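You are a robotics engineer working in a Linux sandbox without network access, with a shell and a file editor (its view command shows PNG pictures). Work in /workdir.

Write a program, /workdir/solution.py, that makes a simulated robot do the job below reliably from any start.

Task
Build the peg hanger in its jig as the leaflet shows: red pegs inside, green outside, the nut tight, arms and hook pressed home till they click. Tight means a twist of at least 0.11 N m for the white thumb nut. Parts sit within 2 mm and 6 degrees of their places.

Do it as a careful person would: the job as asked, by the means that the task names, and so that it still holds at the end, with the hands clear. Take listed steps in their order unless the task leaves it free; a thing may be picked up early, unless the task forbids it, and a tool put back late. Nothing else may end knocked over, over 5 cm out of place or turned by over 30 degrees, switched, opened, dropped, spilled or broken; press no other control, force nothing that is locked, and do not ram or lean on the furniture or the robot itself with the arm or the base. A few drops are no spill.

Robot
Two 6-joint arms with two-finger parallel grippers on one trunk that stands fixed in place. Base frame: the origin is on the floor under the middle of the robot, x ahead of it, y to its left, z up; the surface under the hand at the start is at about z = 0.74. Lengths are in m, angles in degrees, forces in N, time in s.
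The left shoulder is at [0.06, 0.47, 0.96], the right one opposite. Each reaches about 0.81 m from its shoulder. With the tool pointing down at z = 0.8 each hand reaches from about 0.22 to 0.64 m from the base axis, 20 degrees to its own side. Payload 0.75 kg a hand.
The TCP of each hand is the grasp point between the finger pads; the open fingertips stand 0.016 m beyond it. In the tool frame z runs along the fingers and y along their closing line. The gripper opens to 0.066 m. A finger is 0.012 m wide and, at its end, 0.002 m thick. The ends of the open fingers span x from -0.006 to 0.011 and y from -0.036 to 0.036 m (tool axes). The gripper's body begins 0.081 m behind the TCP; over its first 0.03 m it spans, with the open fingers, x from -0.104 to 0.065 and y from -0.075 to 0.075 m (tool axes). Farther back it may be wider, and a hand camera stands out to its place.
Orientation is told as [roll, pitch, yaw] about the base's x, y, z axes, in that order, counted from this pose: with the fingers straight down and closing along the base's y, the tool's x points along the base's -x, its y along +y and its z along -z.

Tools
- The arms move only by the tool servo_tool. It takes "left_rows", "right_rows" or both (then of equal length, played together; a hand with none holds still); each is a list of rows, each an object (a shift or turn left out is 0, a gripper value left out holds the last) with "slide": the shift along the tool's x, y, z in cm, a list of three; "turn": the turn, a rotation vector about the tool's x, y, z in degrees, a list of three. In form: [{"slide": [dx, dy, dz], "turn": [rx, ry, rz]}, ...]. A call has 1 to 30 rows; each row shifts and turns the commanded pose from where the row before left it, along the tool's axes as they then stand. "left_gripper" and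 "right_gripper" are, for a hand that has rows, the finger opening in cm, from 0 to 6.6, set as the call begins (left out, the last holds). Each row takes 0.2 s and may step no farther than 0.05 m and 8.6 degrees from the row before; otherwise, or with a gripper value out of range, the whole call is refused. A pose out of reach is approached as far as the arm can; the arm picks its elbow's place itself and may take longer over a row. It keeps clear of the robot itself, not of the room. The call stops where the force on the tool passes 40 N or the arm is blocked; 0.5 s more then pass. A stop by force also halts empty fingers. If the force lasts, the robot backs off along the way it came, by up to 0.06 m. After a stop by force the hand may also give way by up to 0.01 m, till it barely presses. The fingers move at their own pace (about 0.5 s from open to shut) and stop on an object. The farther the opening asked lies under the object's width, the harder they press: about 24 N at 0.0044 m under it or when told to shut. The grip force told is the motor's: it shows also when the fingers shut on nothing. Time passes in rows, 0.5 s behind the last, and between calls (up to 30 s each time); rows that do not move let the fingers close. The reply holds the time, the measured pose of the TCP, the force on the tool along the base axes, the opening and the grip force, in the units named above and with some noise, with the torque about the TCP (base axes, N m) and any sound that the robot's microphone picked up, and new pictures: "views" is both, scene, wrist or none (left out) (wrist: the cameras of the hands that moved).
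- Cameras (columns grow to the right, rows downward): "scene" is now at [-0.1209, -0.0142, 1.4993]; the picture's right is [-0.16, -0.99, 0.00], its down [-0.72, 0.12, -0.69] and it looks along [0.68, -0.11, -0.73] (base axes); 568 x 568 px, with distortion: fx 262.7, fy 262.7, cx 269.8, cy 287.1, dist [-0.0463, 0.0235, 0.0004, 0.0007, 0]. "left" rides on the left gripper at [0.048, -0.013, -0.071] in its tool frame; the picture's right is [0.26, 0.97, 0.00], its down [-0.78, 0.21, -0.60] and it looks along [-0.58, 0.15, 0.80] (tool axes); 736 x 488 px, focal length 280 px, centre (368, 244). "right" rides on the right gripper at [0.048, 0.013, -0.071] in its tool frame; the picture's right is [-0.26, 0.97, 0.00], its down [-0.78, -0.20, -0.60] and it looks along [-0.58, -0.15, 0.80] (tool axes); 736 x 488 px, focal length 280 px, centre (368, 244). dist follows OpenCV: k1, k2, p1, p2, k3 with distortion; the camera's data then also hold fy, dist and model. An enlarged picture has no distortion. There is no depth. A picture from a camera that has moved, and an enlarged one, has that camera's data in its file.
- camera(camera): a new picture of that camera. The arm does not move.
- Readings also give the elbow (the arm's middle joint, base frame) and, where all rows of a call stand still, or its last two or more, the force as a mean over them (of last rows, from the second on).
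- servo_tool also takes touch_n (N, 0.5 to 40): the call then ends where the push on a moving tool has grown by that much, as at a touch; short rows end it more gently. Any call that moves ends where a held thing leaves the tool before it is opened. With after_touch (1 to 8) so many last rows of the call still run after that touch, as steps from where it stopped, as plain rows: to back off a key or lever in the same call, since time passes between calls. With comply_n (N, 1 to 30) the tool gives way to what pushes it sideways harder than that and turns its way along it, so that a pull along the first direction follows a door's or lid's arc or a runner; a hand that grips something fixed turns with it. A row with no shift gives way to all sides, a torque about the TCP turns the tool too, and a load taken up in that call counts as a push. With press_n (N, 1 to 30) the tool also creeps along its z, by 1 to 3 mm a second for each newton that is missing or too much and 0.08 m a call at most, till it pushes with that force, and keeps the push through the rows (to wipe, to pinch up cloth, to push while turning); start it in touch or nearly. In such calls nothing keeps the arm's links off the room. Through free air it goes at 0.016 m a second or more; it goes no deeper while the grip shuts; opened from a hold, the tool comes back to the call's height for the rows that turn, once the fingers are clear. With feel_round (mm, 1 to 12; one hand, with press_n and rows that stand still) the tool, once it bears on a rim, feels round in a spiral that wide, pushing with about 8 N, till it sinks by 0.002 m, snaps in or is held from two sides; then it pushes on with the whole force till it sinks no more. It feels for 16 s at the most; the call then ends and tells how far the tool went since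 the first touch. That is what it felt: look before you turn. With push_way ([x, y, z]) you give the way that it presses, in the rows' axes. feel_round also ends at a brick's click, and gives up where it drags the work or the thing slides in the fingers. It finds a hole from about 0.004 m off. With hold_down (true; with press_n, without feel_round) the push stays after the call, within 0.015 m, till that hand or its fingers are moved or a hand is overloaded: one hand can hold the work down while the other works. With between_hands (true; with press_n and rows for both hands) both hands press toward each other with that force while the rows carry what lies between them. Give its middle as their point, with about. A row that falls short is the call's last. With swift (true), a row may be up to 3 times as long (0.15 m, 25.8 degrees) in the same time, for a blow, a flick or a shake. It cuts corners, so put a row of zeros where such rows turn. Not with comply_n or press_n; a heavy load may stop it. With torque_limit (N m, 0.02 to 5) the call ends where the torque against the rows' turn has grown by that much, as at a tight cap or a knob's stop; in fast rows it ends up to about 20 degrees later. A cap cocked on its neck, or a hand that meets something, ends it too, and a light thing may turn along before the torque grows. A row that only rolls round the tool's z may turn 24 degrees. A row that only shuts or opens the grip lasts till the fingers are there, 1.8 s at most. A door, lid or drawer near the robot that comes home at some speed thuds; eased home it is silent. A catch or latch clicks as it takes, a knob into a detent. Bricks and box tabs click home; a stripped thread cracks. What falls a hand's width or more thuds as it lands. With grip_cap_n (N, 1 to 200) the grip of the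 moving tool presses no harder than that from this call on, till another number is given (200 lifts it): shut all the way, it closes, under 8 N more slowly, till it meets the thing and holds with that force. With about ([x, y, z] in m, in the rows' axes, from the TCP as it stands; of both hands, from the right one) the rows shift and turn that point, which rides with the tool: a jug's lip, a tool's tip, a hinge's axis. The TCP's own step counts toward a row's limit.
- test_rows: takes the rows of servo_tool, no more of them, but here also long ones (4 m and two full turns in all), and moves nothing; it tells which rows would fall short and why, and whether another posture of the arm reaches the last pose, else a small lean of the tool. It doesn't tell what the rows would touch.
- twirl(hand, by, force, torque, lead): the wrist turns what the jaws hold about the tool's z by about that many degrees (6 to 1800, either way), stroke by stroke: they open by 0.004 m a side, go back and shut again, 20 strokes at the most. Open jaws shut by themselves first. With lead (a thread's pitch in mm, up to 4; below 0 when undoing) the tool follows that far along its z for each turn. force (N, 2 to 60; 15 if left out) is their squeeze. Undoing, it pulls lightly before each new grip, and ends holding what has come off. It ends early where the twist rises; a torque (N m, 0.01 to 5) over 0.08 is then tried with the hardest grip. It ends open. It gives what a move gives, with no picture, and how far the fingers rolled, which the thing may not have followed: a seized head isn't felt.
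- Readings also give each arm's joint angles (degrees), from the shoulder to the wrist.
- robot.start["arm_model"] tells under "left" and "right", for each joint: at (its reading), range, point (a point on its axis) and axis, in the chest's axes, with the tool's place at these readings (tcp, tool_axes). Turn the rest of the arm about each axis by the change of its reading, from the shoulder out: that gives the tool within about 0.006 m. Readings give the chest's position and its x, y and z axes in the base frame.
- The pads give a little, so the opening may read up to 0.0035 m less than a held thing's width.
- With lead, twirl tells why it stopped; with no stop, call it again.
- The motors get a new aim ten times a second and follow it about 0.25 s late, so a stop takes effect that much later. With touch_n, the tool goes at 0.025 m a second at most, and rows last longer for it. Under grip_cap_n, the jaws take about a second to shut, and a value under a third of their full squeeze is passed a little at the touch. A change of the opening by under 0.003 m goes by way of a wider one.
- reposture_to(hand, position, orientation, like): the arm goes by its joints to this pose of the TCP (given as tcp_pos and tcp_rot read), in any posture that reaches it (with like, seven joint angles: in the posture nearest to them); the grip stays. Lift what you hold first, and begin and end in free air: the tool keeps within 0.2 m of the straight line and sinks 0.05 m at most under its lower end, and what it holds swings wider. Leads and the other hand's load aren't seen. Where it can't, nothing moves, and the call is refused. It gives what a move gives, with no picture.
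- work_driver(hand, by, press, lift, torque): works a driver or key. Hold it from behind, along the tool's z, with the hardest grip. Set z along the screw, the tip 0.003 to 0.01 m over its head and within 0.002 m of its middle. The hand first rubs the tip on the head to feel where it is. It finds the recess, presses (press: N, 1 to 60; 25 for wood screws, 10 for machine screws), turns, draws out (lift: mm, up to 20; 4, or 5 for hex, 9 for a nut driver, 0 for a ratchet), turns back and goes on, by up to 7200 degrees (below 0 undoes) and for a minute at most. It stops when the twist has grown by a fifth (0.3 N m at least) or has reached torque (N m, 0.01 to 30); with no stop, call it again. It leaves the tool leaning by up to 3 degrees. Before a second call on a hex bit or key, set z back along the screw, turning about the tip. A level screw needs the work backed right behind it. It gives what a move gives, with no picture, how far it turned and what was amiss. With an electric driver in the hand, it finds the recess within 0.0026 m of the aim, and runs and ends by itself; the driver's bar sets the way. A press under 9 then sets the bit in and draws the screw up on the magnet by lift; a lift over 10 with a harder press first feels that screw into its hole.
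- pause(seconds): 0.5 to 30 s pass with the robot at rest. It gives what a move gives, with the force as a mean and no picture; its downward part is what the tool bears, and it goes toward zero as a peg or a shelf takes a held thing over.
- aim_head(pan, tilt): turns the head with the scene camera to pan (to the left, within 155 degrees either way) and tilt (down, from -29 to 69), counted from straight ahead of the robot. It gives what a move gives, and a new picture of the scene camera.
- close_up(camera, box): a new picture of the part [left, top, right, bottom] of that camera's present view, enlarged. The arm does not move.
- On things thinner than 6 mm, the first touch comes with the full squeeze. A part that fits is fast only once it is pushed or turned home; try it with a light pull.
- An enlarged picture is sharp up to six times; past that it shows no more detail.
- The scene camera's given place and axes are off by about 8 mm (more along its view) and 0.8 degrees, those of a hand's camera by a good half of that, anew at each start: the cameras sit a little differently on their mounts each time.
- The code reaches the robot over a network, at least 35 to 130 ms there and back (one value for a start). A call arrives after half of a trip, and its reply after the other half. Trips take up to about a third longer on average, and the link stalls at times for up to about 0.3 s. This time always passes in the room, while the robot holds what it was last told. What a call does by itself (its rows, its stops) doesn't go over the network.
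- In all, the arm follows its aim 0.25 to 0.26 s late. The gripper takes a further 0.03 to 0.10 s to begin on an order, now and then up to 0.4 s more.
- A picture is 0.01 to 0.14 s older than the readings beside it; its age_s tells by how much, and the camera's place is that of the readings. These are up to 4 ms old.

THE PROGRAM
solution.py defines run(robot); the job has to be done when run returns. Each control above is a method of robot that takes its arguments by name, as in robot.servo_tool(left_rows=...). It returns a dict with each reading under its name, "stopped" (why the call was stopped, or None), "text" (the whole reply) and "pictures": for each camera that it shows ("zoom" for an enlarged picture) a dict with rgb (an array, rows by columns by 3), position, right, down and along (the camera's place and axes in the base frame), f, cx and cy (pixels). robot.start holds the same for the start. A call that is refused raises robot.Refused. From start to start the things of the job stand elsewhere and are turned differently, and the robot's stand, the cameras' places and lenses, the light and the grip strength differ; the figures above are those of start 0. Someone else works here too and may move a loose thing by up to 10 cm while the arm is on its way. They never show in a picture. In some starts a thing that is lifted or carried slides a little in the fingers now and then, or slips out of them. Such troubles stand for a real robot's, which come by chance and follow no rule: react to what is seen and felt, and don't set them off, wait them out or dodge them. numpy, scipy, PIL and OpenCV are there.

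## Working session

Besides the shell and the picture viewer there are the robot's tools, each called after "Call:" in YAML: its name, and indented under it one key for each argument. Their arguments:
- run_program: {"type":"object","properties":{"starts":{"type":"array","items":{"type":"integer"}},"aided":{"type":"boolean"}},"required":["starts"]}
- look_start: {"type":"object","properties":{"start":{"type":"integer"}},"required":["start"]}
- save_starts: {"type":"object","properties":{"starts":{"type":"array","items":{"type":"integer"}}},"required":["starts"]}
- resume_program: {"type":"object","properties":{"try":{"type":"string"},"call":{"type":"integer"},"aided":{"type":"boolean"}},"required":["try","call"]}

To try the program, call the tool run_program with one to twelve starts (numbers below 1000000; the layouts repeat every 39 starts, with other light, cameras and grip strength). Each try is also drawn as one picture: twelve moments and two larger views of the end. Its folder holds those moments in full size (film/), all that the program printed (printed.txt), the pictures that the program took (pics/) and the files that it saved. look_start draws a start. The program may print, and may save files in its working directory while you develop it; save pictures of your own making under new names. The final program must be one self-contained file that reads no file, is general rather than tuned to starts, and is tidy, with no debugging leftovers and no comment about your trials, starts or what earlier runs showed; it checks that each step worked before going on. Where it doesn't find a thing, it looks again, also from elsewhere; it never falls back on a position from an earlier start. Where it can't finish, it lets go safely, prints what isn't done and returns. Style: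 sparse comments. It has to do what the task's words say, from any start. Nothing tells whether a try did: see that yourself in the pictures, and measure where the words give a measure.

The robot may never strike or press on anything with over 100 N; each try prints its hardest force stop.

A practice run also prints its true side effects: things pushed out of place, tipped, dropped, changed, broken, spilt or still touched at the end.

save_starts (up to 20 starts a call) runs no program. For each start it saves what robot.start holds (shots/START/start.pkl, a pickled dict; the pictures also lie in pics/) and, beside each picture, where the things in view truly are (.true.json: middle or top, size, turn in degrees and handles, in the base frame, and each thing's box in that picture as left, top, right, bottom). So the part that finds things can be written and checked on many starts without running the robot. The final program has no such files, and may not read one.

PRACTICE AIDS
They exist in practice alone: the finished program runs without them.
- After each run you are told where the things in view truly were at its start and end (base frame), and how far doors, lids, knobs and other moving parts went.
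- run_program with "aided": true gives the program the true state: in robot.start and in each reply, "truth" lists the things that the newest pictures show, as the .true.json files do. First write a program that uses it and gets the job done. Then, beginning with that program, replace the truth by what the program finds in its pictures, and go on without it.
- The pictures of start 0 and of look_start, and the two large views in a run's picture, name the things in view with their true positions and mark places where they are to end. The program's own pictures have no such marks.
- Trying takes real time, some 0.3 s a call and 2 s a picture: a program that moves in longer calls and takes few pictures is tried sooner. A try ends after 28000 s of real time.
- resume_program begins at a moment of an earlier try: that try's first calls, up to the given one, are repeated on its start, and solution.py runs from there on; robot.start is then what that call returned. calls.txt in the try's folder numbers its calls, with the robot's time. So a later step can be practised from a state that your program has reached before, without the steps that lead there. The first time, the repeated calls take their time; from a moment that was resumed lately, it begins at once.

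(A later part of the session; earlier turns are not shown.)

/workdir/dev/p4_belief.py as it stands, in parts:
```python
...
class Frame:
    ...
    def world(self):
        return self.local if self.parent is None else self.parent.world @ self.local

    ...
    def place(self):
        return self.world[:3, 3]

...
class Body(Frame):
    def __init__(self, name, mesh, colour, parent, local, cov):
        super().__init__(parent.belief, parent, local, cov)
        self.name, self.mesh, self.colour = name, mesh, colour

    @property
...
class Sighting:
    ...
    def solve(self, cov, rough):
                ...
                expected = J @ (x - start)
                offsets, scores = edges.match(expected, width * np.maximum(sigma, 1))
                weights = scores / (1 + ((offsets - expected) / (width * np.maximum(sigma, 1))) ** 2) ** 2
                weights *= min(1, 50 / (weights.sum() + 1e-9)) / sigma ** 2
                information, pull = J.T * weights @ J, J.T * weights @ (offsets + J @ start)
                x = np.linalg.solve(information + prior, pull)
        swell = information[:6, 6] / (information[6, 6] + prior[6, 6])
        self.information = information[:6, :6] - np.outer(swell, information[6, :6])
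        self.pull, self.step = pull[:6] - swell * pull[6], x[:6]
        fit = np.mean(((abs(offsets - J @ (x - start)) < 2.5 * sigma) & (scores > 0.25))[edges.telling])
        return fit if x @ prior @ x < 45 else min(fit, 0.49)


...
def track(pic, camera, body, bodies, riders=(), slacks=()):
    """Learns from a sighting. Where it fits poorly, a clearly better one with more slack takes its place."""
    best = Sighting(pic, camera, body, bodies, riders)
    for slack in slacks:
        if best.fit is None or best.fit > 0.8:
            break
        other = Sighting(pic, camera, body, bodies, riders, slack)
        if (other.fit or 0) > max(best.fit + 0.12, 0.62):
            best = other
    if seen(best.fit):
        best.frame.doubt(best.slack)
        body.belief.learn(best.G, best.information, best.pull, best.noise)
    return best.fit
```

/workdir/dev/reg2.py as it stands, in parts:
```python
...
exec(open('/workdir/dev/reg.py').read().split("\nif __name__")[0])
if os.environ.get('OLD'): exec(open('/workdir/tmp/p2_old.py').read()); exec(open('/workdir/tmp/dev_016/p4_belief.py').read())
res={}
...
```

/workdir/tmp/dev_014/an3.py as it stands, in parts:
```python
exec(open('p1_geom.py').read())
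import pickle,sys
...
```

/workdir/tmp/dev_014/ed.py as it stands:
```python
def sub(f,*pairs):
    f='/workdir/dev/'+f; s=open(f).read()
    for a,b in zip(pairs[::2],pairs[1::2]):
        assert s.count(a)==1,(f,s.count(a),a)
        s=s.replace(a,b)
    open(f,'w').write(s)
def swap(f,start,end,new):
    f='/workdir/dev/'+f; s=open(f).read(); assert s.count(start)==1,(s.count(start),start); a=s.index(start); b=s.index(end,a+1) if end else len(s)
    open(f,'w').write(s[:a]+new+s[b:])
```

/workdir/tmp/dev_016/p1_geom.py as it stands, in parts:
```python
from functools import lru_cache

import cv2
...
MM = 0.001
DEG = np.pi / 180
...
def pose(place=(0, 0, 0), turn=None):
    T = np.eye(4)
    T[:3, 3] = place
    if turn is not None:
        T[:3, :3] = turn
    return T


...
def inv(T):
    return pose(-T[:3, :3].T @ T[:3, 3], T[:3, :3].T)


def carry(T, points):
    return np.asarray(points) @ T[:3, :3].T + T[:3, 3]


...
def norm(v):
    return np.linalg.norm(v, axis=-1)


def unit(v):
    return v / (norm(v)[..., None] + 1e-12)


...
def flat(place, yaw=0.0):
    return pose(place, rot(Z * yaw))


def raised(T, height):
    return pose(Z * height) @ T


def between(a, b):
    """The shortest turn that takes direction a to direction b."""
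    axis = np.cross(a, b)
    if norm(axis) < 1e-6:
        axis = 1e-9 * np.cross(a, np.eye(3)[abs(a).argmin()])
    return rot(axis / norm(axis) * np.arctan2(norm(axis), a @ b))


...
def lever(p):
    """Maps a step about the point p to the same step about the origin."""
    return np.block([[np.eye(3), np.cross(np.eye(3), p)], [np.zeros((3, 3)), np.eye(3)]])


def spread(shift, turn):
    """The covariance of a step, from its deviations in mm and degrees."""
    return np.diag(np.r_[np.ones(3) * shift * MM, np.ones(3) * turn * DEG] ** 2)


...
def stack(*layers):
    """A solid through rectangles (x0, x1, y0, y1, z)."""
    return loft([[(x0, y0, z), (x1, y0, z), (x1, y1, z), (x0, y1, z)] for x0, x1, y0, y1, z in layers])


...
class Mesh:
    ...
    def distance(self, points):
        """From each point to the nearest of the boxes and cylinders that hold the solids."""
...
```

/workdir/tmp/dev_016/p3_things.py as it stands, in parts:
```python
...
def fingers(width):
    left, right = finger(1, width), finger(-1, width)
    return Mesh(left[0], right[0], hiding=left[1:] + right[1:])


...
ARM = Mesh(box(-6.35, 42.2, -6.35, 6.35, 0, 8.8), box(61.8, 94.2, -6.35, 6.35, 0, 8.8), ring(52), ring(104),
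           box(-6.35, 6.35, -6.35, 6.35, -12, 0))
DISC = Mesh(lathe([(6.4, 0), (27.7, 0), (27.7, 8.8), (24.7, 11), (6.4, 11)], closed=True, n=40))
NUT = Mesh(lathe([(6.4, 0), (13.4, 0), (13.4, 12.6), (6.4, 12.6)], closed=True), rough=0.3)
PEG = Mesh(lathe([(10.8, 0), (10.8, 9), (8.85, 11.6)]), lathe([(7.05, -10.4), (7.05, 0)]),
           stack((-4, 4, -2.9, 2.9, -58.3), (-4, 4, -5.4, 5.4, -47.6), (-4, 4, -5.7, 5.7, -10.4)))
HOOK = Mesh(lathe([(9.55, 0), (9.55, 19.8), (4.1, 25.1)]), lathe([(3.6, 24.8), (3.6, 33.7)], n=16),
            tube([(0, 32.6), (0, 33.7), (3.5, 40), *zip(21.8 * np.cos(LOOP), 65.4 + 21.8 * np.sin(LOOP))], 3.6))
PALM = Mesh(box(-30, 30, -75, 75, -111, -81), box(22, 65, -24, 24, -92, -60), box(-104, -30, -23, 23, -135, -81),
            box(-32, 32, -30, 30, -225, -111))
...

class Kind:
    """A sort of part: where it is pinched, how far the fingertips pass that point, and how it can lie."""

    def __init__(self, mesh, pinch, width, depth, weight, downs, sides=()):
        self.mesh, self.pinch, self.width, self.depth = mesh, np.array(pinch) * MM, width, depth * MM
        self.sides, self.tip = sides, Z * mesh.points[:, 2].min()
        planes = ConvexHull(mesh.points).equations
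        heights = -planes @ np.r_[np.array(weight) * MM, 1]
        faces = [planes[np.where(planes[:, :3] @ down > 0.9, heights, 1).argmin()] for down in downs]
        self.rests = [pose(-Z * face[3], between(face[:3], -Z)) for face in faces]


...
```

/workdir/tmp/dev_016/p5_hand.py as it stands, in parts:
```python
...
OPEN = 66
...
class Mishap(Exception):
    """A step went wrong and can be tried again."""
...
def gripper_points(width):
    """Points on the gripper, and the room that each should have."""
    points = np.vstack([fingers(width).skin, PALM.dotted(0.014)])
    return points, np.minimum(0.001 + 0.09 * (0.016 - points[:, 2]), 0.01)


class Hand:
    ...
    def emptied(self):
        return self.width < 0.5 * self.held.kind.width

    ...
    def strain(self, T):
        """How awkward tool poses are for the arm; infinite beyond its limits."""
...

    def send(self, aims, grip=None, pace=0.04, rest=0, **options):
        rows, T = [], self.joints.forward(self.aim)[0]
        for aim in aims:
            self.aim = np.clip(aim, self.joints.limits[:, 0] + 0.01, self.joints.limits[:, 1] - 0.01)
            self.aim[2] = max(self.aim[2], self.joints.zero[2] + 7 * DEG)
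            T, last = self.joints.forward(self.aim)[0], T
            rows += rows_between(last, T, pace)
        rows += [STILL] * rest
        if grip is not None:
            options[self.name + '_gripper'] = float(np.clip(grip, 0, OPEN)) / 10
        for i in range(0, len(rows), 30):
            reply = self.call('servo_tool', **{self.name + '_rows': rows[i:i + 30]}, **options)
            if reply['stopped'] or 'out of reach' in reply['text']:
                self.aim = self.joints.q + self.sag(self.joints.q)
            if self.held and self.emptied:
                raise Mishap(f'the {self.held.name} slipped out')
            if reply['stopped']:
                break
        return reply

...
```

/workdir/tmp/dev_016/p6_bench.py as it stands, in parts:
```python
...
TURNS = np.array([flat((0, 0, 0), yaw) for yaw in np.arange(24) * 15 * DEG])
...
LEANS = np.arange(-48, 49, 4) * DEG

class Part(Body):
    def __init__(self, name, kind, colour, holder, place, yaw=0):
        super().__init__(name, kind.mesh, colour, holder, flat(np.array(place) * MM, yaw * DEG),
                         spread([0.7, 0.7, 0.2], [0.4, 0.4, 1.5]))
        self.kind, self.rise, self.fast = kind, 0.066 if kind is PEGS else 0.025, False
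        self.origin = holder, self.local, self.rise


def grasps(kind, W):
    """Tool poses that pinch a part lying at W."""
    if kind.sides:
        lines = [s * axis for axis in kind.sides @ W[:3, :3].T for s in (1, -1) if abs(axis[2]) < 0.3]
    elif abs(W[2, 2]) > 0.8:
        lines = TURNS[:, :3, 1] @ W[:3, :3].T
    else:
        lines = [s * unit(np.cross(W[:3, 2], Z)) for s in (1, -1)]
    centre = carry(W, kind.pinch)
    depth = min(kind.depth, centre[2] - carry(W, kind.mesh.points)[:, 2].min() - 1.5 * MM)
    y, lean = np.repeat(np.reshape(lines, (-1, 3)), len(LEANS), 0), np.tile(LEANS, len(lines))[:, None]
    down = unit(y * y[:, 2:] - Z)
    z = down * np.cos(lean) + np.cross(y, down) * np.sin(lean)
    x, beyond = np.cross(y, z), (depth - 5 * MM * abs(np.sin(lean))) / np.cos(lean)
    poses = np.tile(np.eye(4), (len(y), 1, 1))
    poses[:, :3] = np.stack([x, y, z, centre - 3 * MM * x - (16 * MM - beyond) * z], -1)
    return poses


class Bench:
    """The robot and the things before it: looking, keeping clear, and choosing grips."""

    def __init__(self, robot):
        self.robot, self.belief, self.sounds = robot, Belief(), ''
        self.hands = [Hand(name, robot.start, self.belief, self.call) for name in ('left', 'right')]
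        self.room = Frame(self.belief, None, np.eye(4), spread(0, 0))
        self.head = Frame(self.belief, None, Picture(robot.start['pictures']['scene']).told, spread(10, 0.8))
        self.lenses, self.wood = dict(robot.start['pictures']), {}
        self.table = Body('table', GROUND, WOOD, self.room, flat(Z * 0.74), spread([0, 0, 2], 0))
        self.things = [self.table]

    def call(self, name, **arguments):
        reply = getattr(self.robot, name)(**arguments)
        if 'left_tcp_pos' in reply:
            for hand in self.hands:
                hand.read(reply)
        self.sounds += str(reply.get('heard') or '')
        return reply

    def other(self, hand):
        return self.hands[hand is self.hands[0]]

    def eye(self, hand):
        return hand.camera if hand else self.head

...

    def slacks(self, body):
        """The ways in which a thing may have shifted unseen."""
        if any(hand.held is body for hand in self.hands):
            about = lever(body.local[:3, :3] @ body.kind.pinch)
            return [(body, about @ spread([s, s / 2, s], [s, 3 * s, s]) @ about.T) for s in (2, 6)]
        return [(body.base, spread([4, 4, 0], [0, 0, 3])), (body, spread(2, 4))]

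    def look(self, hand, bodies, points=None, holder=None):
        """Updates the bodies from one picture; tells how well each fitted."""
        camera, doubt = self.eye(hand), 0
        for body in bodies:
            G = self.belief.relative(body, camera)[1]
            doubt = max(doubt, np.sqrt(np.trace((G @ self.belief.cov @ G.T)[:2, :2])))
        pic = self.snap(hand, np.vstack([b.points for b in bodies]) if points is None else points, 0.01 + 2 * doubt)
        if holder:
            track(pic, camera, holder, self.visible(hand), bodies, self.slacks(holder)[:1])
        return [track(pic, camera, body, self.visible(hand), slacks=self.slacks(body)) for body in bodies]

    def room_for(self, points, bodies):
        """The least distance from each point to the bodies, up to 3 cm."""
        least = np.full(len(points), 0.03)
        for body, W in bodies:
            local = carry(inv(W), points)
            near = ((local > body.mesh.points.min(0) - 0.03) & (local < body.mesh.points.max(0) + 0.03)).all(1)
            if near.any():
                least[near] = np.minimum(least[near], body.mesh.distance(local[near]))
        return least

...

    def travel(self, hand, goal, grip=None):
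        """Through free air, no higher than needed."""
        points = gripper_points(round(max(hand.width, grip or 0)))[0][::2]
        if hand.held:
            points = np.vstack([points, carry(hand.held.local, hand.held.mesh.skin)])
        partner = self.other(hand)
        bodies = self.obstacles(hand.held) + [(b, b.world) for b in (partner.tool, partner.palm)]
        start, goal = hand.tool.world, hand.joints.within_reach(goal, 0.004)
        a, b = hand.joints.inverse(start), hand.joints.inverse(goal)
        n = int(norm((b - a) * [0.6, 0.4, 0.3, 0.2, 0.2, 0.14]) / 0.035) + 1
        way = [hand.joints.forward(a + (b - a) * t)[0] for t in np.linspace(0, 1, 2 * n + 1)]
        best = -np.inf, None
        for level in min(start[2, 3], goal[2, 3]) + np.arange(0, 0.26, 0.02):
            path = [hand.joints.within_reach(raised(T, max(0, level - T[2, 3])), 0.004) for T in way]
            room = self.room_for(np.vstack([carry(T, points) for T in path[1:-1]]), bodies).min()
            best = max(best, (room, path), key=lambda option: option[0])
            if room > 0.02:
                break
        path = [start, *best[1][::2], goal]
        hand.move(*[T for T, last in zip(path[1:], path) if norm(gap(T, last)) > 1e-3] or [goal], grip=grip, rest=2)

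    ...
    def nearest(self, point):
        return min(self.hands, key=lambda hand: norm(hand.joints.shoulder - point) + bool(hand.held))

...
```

```bash
cd /workdir/dev; python3 - <<'E'
from ed import *
swap('p3_things.py', "class Kind:", None, '''class Pinch:
    """A place to grip: how far the fingertips pass its centre, and the lines to close along (none if it is round)."""

    def __init__(self, centre, width, depth, *lines):
        self.centre, self.width, self.depth, self.lines = np.array(centre) * MM, width, depth * MM, lines


class Kind:
    """A sort of part: how it can lie, the pinch that it is fitted by, and those that it is passed on by."""

    def __init__(self, mesh, weight, downs, pinch, *spares):
        self.mesh, self.pinch, self.spares = mesh, pinch, spares or (pinch,)
        self.tip = Z * mesh.points[:, 2].min()
        planes = ConvexHull(mesh.points).equations
        heights = -planes @ np.r_[np.array(weight) * MM, 1]
        faces = [planes[np.where(planes[:, :3] @ down > 0.9, heights, 1).argmin()] for down in downs]
        self.rests = [pose(-Z * face[3], between(face[:3], -Z)) for face in faces]


ARMS = Kind(ARM, (44, 0, 3), (-Z, Z, Y, -Y), Pinch((24, 0, 4.5), 12.6, 6, Y),
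            Pinch((78, 0, 4.4), 12.6, 5, Y), Pinch((78, 0, 4.4), 8.8, 5, Z))
DISCS = Kind(DISC, (0, 0, 5), (-Z, Z), Pinch((0, 0, 5), 56, 3.5))
NUTS = Kind(NUT, (0, 0, 6), (-Z, X), Pinch((0, 0, 7), 28, 4.5), Pinch((0, 0, 6.3), 12.6, -4, Z))
PEGS = Kind(PEG, (0, 0, -12), (X, Y), Pinch((0, 0, 6), 21.8, 4.5), Pinch((0, 0, -30), 9.5, 4))
HOOKS = Kind(HOOK, (0, 0, 35), (-Z, Y, -Y), Pinch((0, 0, 12), 19, 7, Y, X), Pinch((21.8, 0, 65.4), 7.2, 3, X))
''')
sub('p4_belief.py', """        if (other.fit or 0) > max(best.fit + 0.12, 0.62):
""", """        if other.fit and other.fit > max(best.fit + 0.12, 0.64 + min(10 * other.shift, 0.14)):
""", """        self.pull, self.step = pull[:6] - swell * pull[6], x[:6]
""", """        self.pull, self.step = pull[:6] - swell * pull[6], x[:6]
        self.shift = np.median(abs(J[:, :6] @ self.step) * edges.points[:, 2]) * 1.5 / self.pic.f
""")
sub('p5_hand.py', "self.width < 0.5 * self.held.kind.width", "self.width < 0.4 * self.held.pinch.width")

swap('p6_bench.py', "class Part(Body):", "class Bench:", '''class Part(Body):
    def __init__(self, name, kind, colour, holder, place, yaw=0):
        super().__init__(name, kind.mesh, colour, holder, flat(np.array(place) * MM, yaw * DEG),
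                         spread([0.7, 0.7, 0.2], [0.4, 0.4, 1.5]))
        self.kind, self.pinch, self.rise = kind, kind.pinch, 0.066 if kind is PEGS else 0.025
        self.origin = holder, self.local, self.rise

    @property
    def upright(self):
        return self.world[2, 2] > 0.7

    @property
    def rest(self):
        return max(self.kind.rests, key=lambda rest: rest[2, :3] @ self.world[2, :3])


def grasps(mesh, pinch, W):
    """Tool poses, in the frame of a part that lies at W, which pinch it from above."""
    if pinch.lines:
        lines = [s * axis for axis in pinch.lines @ W[:3, :3].T for s in (1, -1) if abs(axis[2]) < 0.45]
    elif abs(W[2, 2]) > 0.7:
        lines = TURNS[:, :3, 1] @ W[:3, :3].T
    else:
        lines = [s * unit(np.cross(W[:3, 2], Z)) for s in (1, -1)]
    centre = carry(W, pinch.centre)
    depth = min(pinch.depth, centre[2] - carry(W, mesh.points)[:, 2].min() - 1.5 * MM)
    y, lean = np.repeat(np.reshape(lines, (-1, 3)), len(LEANS), 0), np.tile(LEANS, len(lines))[:, None]
    down = unit(y * y[:, 2:] - Z)
    z = down * np.cos(lean) + np.cross(y, down) * np.sin(lean)
    x, beyond = np.cross(y, z), (depth - 5 * MM * abs(np.sin(lean))) / np.cos(lean)
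    poses = np.tile(np.eye(4), (len(y), 1, 1))
    poses[:, :3] = np.stack([x, y, z, centre - 3 * MM * x - (16 * MM - beyond) * z], -1)
    return inv(W) @ poses


def backed(T, distance):
    """Tool poses drawn back along the fingers."""
    return T @ pose(-Z * distance)


Carry = namedtuple('Carry', 'cost hand hold pinch goal', defaults=(np.inf, None, None, None, None))
Pass = namedtuple('Pass', 'cost hand hold pinch goal take')


def cheapest(options, none=Carry()):
    return min([none, *options], key=lambda option: option[0])


''')
sub('p1_geom.py', "from functools import lru_cache\n", "from collections import namedtuple\nfrom functools import lru_cache\n")
sub('p4_belief.py', "        self.name, self.mesh, self.colour = name, mesh, colour\n", "        self.name, self.mesh, self.colour, self.fast = name, mesh, colour, False\n")
sub('p6_bench.py', """        reply = getattr(self.robot, name)(**arguments)
""", """        try:
            reply = getattr(self.robot, name)(**arguments)
        except self.robot.Refused as refusal:
            raise Mishap(f'the robot refused a call ({refusal})') from None
""")
swap('p6_bench.py', "    def slacks(self, body):", "    def look(", '''    def slacks(self, body):
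        """The ways in which a thing may have shifted unseen."""
        if any(hand.held is body for hand in self.hands):
            about = lever(body.local[:3, :3] @ body.pinch.centre)
            roll = block_diag(np.zeros((3, 3)), np.outer(body.local[:3, 2], body.local[:3, 2]))
            roll *= (not body.pinch.lines) * (4 * DEG) ** 2
            return [(body, about @ (spread([s, s / 2, s], [s, 3 * s, s]) + s * s * roll) @ about.T) for s in (2, 6)]
        return [(body.base, spread([4, 4, 0], [0, 0, 3])), (body.parent if body.fast else body, spread(2, 4))]

''')
swap('p6_bench.py', "    def room_for(", "    def travel(", '''    def room_for(self, points, solids):
        """The least distance from each point to the (mesh, pose) pairs, up to 3 cm."""
        least = np.full(len(points), 0.03)
        for mesh, W in solids:
            local = carry(inv(W), points)
            near = ((local > mesh.points.min(0) - 0.03) & (local < mesh.points.max(0) + 0.03)).all(1)
            if near.any():
                least[near] = np.minimum(least[near], mesh.distance(local[near]))
        return least

    def obstacles(self, *but):
        return [(b.mesh, b.world) for b in self.things if b not in but]

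    def crowding(self, T, width, solids, way=Z):
        """A cost for how near the gripper comes to things on its way to T, from above or from the given way."""
        points, wanted = gripper_points(min(round(width), OPEN))
        points = carry(T, points)
        room = self.room_for(np.vstack([points + way * back for back in (0, 0.012, 0.03)]), solids)
        return np.inf if room.min() < 0 else 24 * max(0, (1 - room / (1.5 * np.tile(wanted, 3))).max()) ** 2

    def best_carry(self, part, start, lift, goals, drop, pinch=None, careful=True):
        """The cheapest way to take the part from start to one of the goals."""
        pinch = pinch or part.kind.pinch
        holds = grasps(part.mesh, pinch, start)
        picks, places = start @ holds, goals[:, None] @ holds
        costs = np.array([hand.toil(picks, lift) + hand.toil(places, drop) for hand in self.hands])
        if pinch is ARMS.pinch:
            costs += 8 * (holds[:, 0, 0] > 0)
        others, known, best = self.obstacles(part), {}, Carry()

        def crowding(T, W, spare):
            key = (spare, *np.rint(T[:3].ravel() * 500))
            if key not in known:
                known[key] = self.crowding(T, pinch.width + spare, others + [(part.mesh, W)])
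            return known[key]

        for k in np.argsort(costs, None)[:3000]:
            h, g, i = np.unravel_index(k, costs.shape)
            cost = costs[h, g, i]
            if cost >= best.cost or len(known) > 250:
                break
            if careful:
                cost += crowding(picks[i], start, 14)
            if careful and cost < best.cost:
                cost += crowding(places[g, i], goals[g], 8)
            if cost < best.cost:
                best = Carry(cost, self.hands[h], holds[i], pinch, goals[g])
        return best

    def free_spots(self, part, rest, middle=0.0):
        """Poses with room round them on the table between the arms; those that look alike come together."""
        others = self.obstacles(part, self.table)
        for x in (0.3, 0.33, 0.36, 0.39):
            for y in middle + np.arange(-2, 3) * 0.03:
                spots = flat((x, y, self.table.place[2])) @ TURNS[::2] @ rest
                for group in [spots] if part.kind in (DISCS, NUTS) and abs(rest[2, 2]) > 0.9 else spots[:, None]:
                    if self.room_for(carry(group[0], part.mesh.skin), others).min() > 0.025:
                        yield group

    def best_relay(self, part, onward, middle=0.0):
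        """A carry to a free place on the table, from where onward(pose, careful) tells the further cost."""
        groups, best = list(self.free_spots(part, part.rest, middle)), Carry()
        for pinch in dict.fromkeys((part.kind.pinch, *part.kind.spares)):
            options = []
            for group in groups:
                cost = self.best_carry(part, part.world, part.rise, group, 0.025, pinch, False).cost
                if cost < np.inf:
                    options.append((cost + onward(group[0], False), group))
            for cost, group in sorted(options, key=lambda option: option[0])[:12]:
                if cost < best.cost:
                    way = self.best_carry(part, part.world, part.rise, group, 0.025, pinch)
                    if way.cost < best.cost:
                        best = cheapest([way._replace(cost=way.cost + onward(way.goal, True))], best)
            if best.cost < 60:
                break
        return best

    def best_goal(self, hand, goals, drop):
        """The cheapest of the goals for the part as it sits in the fingers."""
        part, best = hand.held, Carry()
        places = goals @ inv(part.local)
        costs = hand.toil(places, drop)
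        for k in np.argsort(costs)[:100]:
            if costs[k] < best.cost:
                cost = costs[k] + self.crowding(places[k], part.pinch.width + 8, self.obstacles(part))
                best = cheapest([Carry(cost, goal=goals[k])], best)
        return best

    def passes(self, part, goals, drop):
        """Ways for one hand to hold up a fallen part so that the other gets the grip which fits it."""
        kind, others, found = part.kind, self.obstacles(part), []
        taker = self.nearest(goals[0, :3, 3])
        giver, random = self.other(taker), np.random.default_rng(3)
        takes = grasps(part.mesh, kind.pinch, goals[0])
        costs = taker.toil(goals[:, None] @ takes, drop)
        usable = random.permutation(np.nonzero(costs.min(0) < 20)[0])[:70]
        takes, places = takes[usable], goals[costs.argmin(0)[usable]]
        fitting = costs.min(0)[usable] + [self.crowding(W @ T, kind.pinch.width + 8, others)
                                          for W, T in zip(places, takes)]
        meetings = np.tile(np.eye(4), (6000, 1, 1))
        meetings[:, :3, :3] = Rotation.from_quat(random.normal(size=(6000, 4))).as_matrix()
        meetings[:, :3, 3] = random.uniform((0.28, -0.1, 0.12), (0.46, 0.1, 0.3), (6000, 3)) + self.table.place * Z
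        taking = fitting + np.maximum(*[taker.strain(meetings[:, None] @ backed(takes, d)) for d in (0, 0.06)])
        meetings, taking = meetings[taking.min(1, initial=np.inf) < np.inf], taking[taking.min(1, initial=np.inf) < np.inf]
        for pinch in kind.spares if len(meetings) else ():
            for hold in random.permutation(grasps(part.mesh, pinch, part.rest))[:70]:
                giving = np.maximum(*[giver.strain(meetings @ backed(hold, d)) for d in (0, 0.06)])
                costs = taking + (giving + 20 * (meetings[:, 2, 3] - self.table.place[2]))[:, None]
                costs[:, takes[:, :3, 2] @ hold[:3, 2] > 0.5] = np.inf
                best = Carry()
                for k in np.argsort(costs.min(0))[:25]:
                    cost, meeting = costs[:, k].min(), meetings[costs[:, k].argmin()]
                    grips = (meeting @ hold, pinch.width), (meeting @ takes[k], kind.pinch.width)
                    for (T, width), (U, across) in (grips, grips[::-1]):
                        if cost < best.cost:
                            partner = [(fingers(min(round(across) + 12, OPEN)), U), (PALM, U), (part.mesh, meeting)]
                            cost += self.crowding(T, width + 14, others + partner, -T[:3, 2])
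                    best = cheapest([Pass(cost, giver, hold, pinch, meeting, takes[k])], best)
                found += [best] * int(best.cost < np.inf)
        return found

    def best_pass(self, part, start, passes, careful=True):
        """The cheapest of the passes, with the grip on the part as it lies at start."""
        best, solids = Carry(), self.obstacles(part) + [(part.mesh, start)]
        picks = start @ np.array([way.hold for way in passes])
        costs = passes[0].hand.toil(picks, 0.025) + [way.cost for way in passes]
        for k in np.argsort(costs):
            if costs[k] < best.cost:
                cost = costs[k] + (self.crowding(picks[k], passes[k].pinch.width + 14, solids) if careful else 0)
                best = cheapest([passes[k]._replace(cost=cost)], best)
        return best

''')
sub('p6_bench.py', "[(b, b.world) for b in (partner.tool, partner.palm)]", "[(b.mesh, b.world) for b in (partner.tool, partner.palm)]",
 "        bodies = self.obstacles(hand.held) +", "        solids = self.obstacles(hand.held) +", "for T in path[1:-1]]), bodies).min()", "for T in path[1:-1]]), solids).min()",
 "norm(hand.joints.shoulder - point) + bool(hand.held))", "norm(hand.joints.shoulder - point) + bool(hand.held))")
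sub('p5_hand.py', """    def send(self, aims""", """    def toil(self, T, height):
        return np.maximum(self.strain(T), self.strain(raised(T, height)))

    def send(self, aims""")
E
```

```text
(no output)
```

```bash
cd /workdir/dev; wc -l *.py; cat p1_geom.py; cat mk.py; cat e0.py
```

```text
    15 an1.py
    33 an2.py
    28 an3.py
    18 an4.py
    26 an5.py
    22 an6.py
    11 an7.py
    24 an8.py
    12 an9.py
    47 ba.py
    17 crop.py
    20 cs.py
    16 cs2.py
   119 dbg.py
     2 e0.py
    27 e1.py
    21 e2.py
    22 e3.py
    40 e4.py
    31 e5.py
    39 e6.py
    26 e7.py
     9 ed.py
    49 exp0.py
    27 g_board.py
    60 g_finger.py
    31 g_hub.py
    18 g_rack.py
    31 kin.py
     4 mk.py
    14 mont.py
   192 p1_geom.py
   210 p2_vision.py
    79 p3_things.py
   237 p4_belief.py
   159 p5_hand.py
   384 p6_bench.py
   461 p7_job.py
    24 pegfit.py
    11 plot.py
    26 reg.py
    22 reg2.py
    33 shapefit.py
    25 sim0.py
    13 spot0.py
    29 tools.py
     7 v1.py
    10 v2.py
    24 view.py
  2805 total
from collections import namedtuple
from functools import lru_cache

import cv2
import numpy as np
from scipy.linalg import block_diag
from scipy.spatial import ConvexHull
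from scipy.spatial.transform import Rotation

MM = 0.001
DEG = np.pi / 180
X, Y, Z = np.eye(3)


# ---------------------------------------------------------------- poses

def pose(place=(0, 0, 0), turn=None):
    T = np.eye(4)
    T[:3, 3] = place
    if turn is not None:
        T[:3, :3] = turn
    return T


def rot(vector):
    return cv2.Rodrigues(np.asarray(vector, float))[0]


def rotvec(R):
    return Rotation.from_matrix(R[:3, :3]).as_rotvec()


def inv(T):
    return pose(-T[:3, :3].T @ T[:3, 3], T[:3, :3].T)


def carry(T, points):
    return np.asarray(points) @ T[:3, :3].T + T[:3, 3]


def nudge(T, step):
    """T shifted, and turned about its own origin, along its parent's axes."""
    return pose(T[:3, 3] + step[:3], rot(step[3:]) @ T[:3, :3])


def gap(A, B):
    """The step that nudges B onto A."""
    return np.r_[A[:3, 3] - B[:3, 3], rotvec(A[:3, :3] @ B[:3, :3].T)]


def norm(v):
    return np.linalg.norm(v, axis=-1)


def unit(v):
    return v / (norm(v)[..., None] + 1e-12)


def wrap(angle, period=2 * np.pi):
    return (angle + period / 2) % period - period / 2


def heading(v):
    return np.arctan2(v[1], v[0])


def flat(place, yaw=0.0):
    return pose(place, rot(Z * yaw))


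def raised(T, height):
    return pose(Z * height) @ T


def between(a, b):
    """The shortest turn that takes direction a to direction b."""
    axis = np.cross(a, b)
    if norm(axis) < 1e-6:
        axis = 1e-9 * np.cross(a, np.eye(3)[abs(a).argmin()])
    return rot(axis / norm(axis) * np.arctan2(norm(axis), a @ b))


def slant(a, b=Z):
    return np.arccos(np.clip(a @ b, -1, 1))


def lever(p):
    """Maps a step about the point p to the same step about the origin."""
    return np.block([[np.eye(3), np.cross(np.eye(3), p)], [np.zeros((3, 3)), np.eye(3)]])


def spread(shift, turn):
    """The covariance of a step, from its deviations in mm and degrees."""
    return np.diag(np.r_[np.ones(3) * shift * MM, np.ones(3) * turn * DEG] ** 2)


# ---------------------------------------------------------------- meshes (sizes in mm)

def loft(loops, closed=False):
    """A solid through loops of equal length: capped, or joined into a ring."""
    loops = np.asarray(loops, float)
    m, n = loops.shape[:2]
    faces = []
    for i in range(m if closed else m - 1):
        a, b = i * n, (i + 1) % m * n
        for j in range(n):
            k = (j + 1) % n
            faces += [(a + j, a + k, b + k), (a + j, b + k, b + j)]
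    if not closed:
        last = (m - 1) * n
        for j in range(1, n - 1):
            faces += [(0, j + 1, j), (last, last + j, last + j + 1)]
    points, faces = loops.reshape(-1, 3), np.array(faces)
    if np.linalg.det(points[faces]).sum() < 0:
        faces = faces[:, ::-1]
    return points, faces


def lathe(profile, at=(0, 0), closed=False, n=24):
    a = (np.arange(n) + 0.5) * 2 * np.pi / n
    scale = 2 ** 0.5 if n == 4 else 2 / (1 + np.cos(np.pi / n))
    return loft([np.c_[at[0] + scale * r * np.cos(a), at[1] + scale * r * np.sin(a), np.full(n, z)]
                 for r, z in profile], closed)


def stack(*layers):
    """A solid through rectangles (x0, x1, y0, y1, z)."""
    return loft([[(x0, y0, z), (x1, y0, z), (x1, y1, z), (x0, y1, z)] for x0, x1, y0, y1, z in layers])


def box(x0, x1, y0, y1, z0, z1):
    return stack((x0, x1, y0, y1, z0), (x0, x1, y0, y1, z1))


def tube(path, radius, n=16):
    """A round bar along a path of (x, z) points."""
    path = np.array([(x, 0, z) for x, z in path], float)
    side = np.cross(Y, unit(np.gradient(path, axis=0)))
    a = np.arange(n)[:, None] * 2 * np.pi / n
    return loft([p + radius * (np.cos(a) * s + np.sin(a) * Y) for p, s in zip(path, side)])


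def spun(solid, degrees):
    return solid[0] @ rot(Z * degrees * DEG).T, solid[1]


class Mesh:
    """Solids with their edges; those under `hiding` only cover what lies behind them."""

    def __init__(self, *solids, hiding=(), rough=0.15):
        self.rough = rough * MM
        points, faces, edges = [], [], {}
        for i, (p, f) in enumerate([*solids, *hiding]):
            for face in f + sum(map(len, points)):
                if i < len(solids):
                    for a, b in zip(face, np.roll(face, 1)):
                        edges.setdefault((min(a, b), max(a, b)), []).append(len(faces))
                faces.append(face)
            points.append(p * MM)
        self.points, self.faces = np.vstack(points), np.array(faces)
        a, b, c = self.points[self.faces].transpose(1, 0, 2)
        self.normals = unit(np.cross(b - a, c - a) * 1e6)
        self.offsets = (self.normals * a).sum(1)
        self.edges = np.array(list(edges), int).reshape(-1, 2)
        self.beside = np.array(list(edges.values()), int).reshape(-1, 2)
        self.sharp = self.normals[self.beside].prod(1).sum(1) < np.cos(28 * DEG)
        self.middle = (self.points.min(0) + self.points.max(0)) / 2
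        self.radius = norm(self.points - self.middle).max()
        self.blocks = []
        for p in points:
            low, high = p.min(0), p.max(0)
            middle, half = (low + high) / 2, (high - low) / 2
            self.blocks.append((middle, half, half[0] * (norm((p - middle)[:, :2]).max() < 1.1 * half[:2].min())))
        self.skin = self.dotted(0.006)

    def dotted(self, spacing):
        """Points spread over the surface."""
        corners = self.points[self.faces]
        area = norm(np.cross(corners[:, 1] - corners[:, 0], corners[:, 2] - corners[:, 0]))
        corners = np.repeat(corners, np.minimum(np.ceil(2 * area / spacing ** 2), 200).astype(int), 0)
        shares = np.random.default_rng(0).dirichlet([0.5] * 3, len(corners))
        points = np.vstack([self.points, (corners * shares[..., None]).sum(1)])
        return points[np.unique(np.floor(points / spacing), axis=0, return_index=True)[1]]

    def distance(self, points):
        """From each point to the nearest of the boxes and cylinders that hold the solids."""
        middle, half, rounding = map(np.array, zip(*self.blocks))
        out = abs(points[:, None] - middle) - half
        side = out[..., :2] + rounding[:, None]
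        side = norm(np.maximum(side, 0)) + np.minimum(side.max(-1), 0) - rounding
        up = out[..., 2]
        return (np.hypot(np.maximum(side, 0), np.maximum(up, 0)) + np.minimum(np.maximum(side, up), 0)).min(1)
import sys,glob
src=''.join(open(f).read() for f in sorted(glob.glob('/workdir/dev/p[0-9]_*.py')))
if len(sys.argv)>1: src+=open('/workdir/dev/dbg.py').read()+open('/workdir/dev/%s.py'%sys.argv[1]).read()
open('/workdir/solution.py','w').write(src); compile(src,'solution.py','exec'); print(src.count('\n'),'lines')
def main(j):
    j.build()
```

```bash
cd /workdir/dev; ls; cat p3*.py
```

```text
an1.py
an2.py
an3.py
an4.py
an5.py
an6.py
an7.py
an8.py
an9.py
ba.py
cams.pkl
cams2.pkl
crop.py
cs.py
cs2.py
dbg.py
e0.py
e1.py
e2.py
e3.py
e4.py
e5.py
e6.py
e7.py
ed.py
exp0.py
fcams.pkl
g_board.py
g_finger.py
g_hub.py
g_rack.py
kin.py
mk.py
mont.py
p1_geom.py
p2_vision.py
p3_things.py
p4_belief.py
p5_hand.py
p6_bench.py
p7_job.py
pegfit.py
plot.py
r2.sh
reg.py
reg2.py
shapefit.py
sim0.py
spot0.py
tools.py
v1.py
v2.py
view.py


# ---------------------------------------------------------------- the things

def ring(x):
    return lathe([(11.9, 0), (11.9, 8.8), (8.9, 8.8), (7.75, 7.5), (7.75, 0)], (x, 0), True)


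def around(solid):
    return [spun(solid, angle) for angle in (0, 90, 180, 270)]


def finger(side, width):
    def layer(x0, x1, inner, outer, z):
        return x0, x1, side * (width / 2 + inner), side * (width / 2 + outer), z

    waist = layer(-18, 17.5, 4.55, 22, -30)
    bulge = loft([[(17.8 + 9.8 * np.cos(a), side * (width / 2 + y), -49.6 + 9.8 * np.sin(a))
                   for a in np.arange(12) * np.pi / 6] for y in (6.6, 25.6)])
    return (stack(layer(-1.8, 8.2, 0, 1.65, 16), waist), bulge, stack(waist, layer(-26, 22, 7, 26, -57)),
            stack(layer(-17, 19, 7, 26, -57), layer(-17, 19, 9, 26, -81)))


@lru_cache(maxsize=99)
def fingers(width):
    left, right = finger(1, width), finger(-1, width)
    return Mesh(left[0], right[0], hiding=left[1:] + right[1:])


LOOP = np.linspace(-56, 204, 22) * DEG
SOCKET = lathe([(10.4, -12.5), (10.4, 0), (7.9, 0), (6.7, -1.4), (6.7, -12.5)], (20, 0), True, 4)

HUB = Mesh(lathe([(33, -15.4), (33, -12.5)], n=40), *around(SOCKET), lathe([(5.9, -12.5), (5.9, 45.5), (4.45, 48)]))
JIG = Mesh(box(-120, 120, -120, 120, -91, -74.5), box(-30, 30, -30, 30, -74.5, -16),
           *around(box(94, 102, -11.7, 11.7, -74.5, -0.5)))
BOARD = Mesh(box(-125, 125, -130, 130, -9, 0), box(58.5, 66.5, -120, 120, 0, 11.5),
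             *[lathe([(10.2, 0), (10.2, 4.6), (7.4, 4.6), (7.4, 0)], (-16, y), True, 4) for y in (-90, -30, 30, 90)],
             *[lathe([(5, 0), (5, 8)], (-80, y), n=12) for y in (0, 80)])
RACK = Mesh(box(-100, 100, -120, 120, -75, -67),
            *[box(x - 18, x + 18, *span) for x in (-50, 30)
              for span in ((-110, 110, -6, 0), (-110, -100, -67, -6), (100, 110, -67, -6))])
ARM = Mesh(box(-6.35, 42.2, -6.35, 6.35, 0, 8.8), box(61.8, 94.2, -6.35, 6.35, 0, 8.8), ring(52), ring(104),
           box(-6.35, 6.35, -6.35, 6.35, -12, 0))
DISC = Mesh(lathe([(6.4, 0), (27.7, 0), (27.7, 8.8), (24.7, 11), (6.4, 11)], closed=True, n=40))
NUT = Mesh(lathe([(6.4, 0), (13.4, 0), (13.4, 12.6), (6.4, 12.6)], closed=True), rough=0.3)
PEG = Mesh(lathe([(10.8, 0), (10.8, 9), (8.85, 11.6)]), lathe([(7.05, -10.4), (7.05, 0)]),
           stack((-4, 4, -2.9, 2.9, -58.3), (-4, 4, -5.4, 5.4, -47.6), (-4, 4, -5.7, 5.7, -10.4)))
HOOK = Mesh(lathe([(9.55, 0), (9.55, 19.8), (4.1, 25.1)]), lathe([(3.6, 24.8), (3.6, 33.7)], n=16),
            tube([(0, 32.6), (0, 33.7), (3.5, 40), *zip(21.8 * np.cos(LOOP), 65.4 + 21.8 * np.sin(LOOP))], 3.6))
PALM = Mesh(box(-30, 30, -75, 75, -111, -81), box(22, 65, -24, 24, -92, -60), box(-104, -30, -23, 23, -135, -81),
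            box(-32, 32, -30, 30, -225, -111))
GROUND = Mesh(box(200, 1000, -1000, 1000, -40, 0), box(-300, 215, -700, 700, -40, 92))


class Pinch:
    """A place to grip: how far the fingertips pass its centre, and the lines to close along (none if it is round)."""

    def __init__(self, centre, width, depth, *lines):
        self.centre, self.width, self.depth, self.lines = np.array(centre) * MM, width, depth * MM, lines


class Kind:
    """A sort of part: how it can lie, the pinch that it is fitted by, and those that it is passed on by."""

    def __init__(self, mesh, weight, downs, pinch, *spares):
        self.mesh, self.pinch, self.spares = mesh, pinch, spares or (pinch,)
        self.tip = Z * mesh.points[:, 2].min()
        planes = ConvexHull(mesh.points).equations
        heights = -planes @ np.r_[np.array(weight) * MM, 1]
        faces = [planes[np.where(planes[:, :3] @ down > 0.9, heights, 1).argmin()] for down in downs]
        self.rests = [pose(-Z * face[3], between(face[:3], -Z)) for face in faces]


ARMS = Kind(ARM, (44, 0, 3), (-Z, Z, Y, -Y), Pinch((24, 0, 4.5), 12.6, 6, Y),
            Pinch((78, 0, 4.4), 12.6, 5, Y), Pinch((78, 0, 4.4), 8.8, 5, Z))
DISCS = Kind(DISC, (0, 0, 5), (-Z, Z), Pinch((0, 0, 5), 56, 3.5))
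NUTS = Kind(NUT, (0, 0, 6), (-Z, X), Pinch((0, 0, 7), 28, 4.5), Pinch((0, 0, 6.3), 12.6, -4, Z))
PEGS = Kind(PEG, (0, 0, -12), (X, Y), Pinch((0, 0, 6), 21.8, 4.5), Pinch((0, 0, -30), 9.5, 4))
HOOKS = Kind(HOOK, (0, 0, 35), (-Z, Y, -Y), Pinch((0, 0, 12), 19, 7, Y, X), Pinch((21.8, 0, 65.4), 7.2, 3, X))
```

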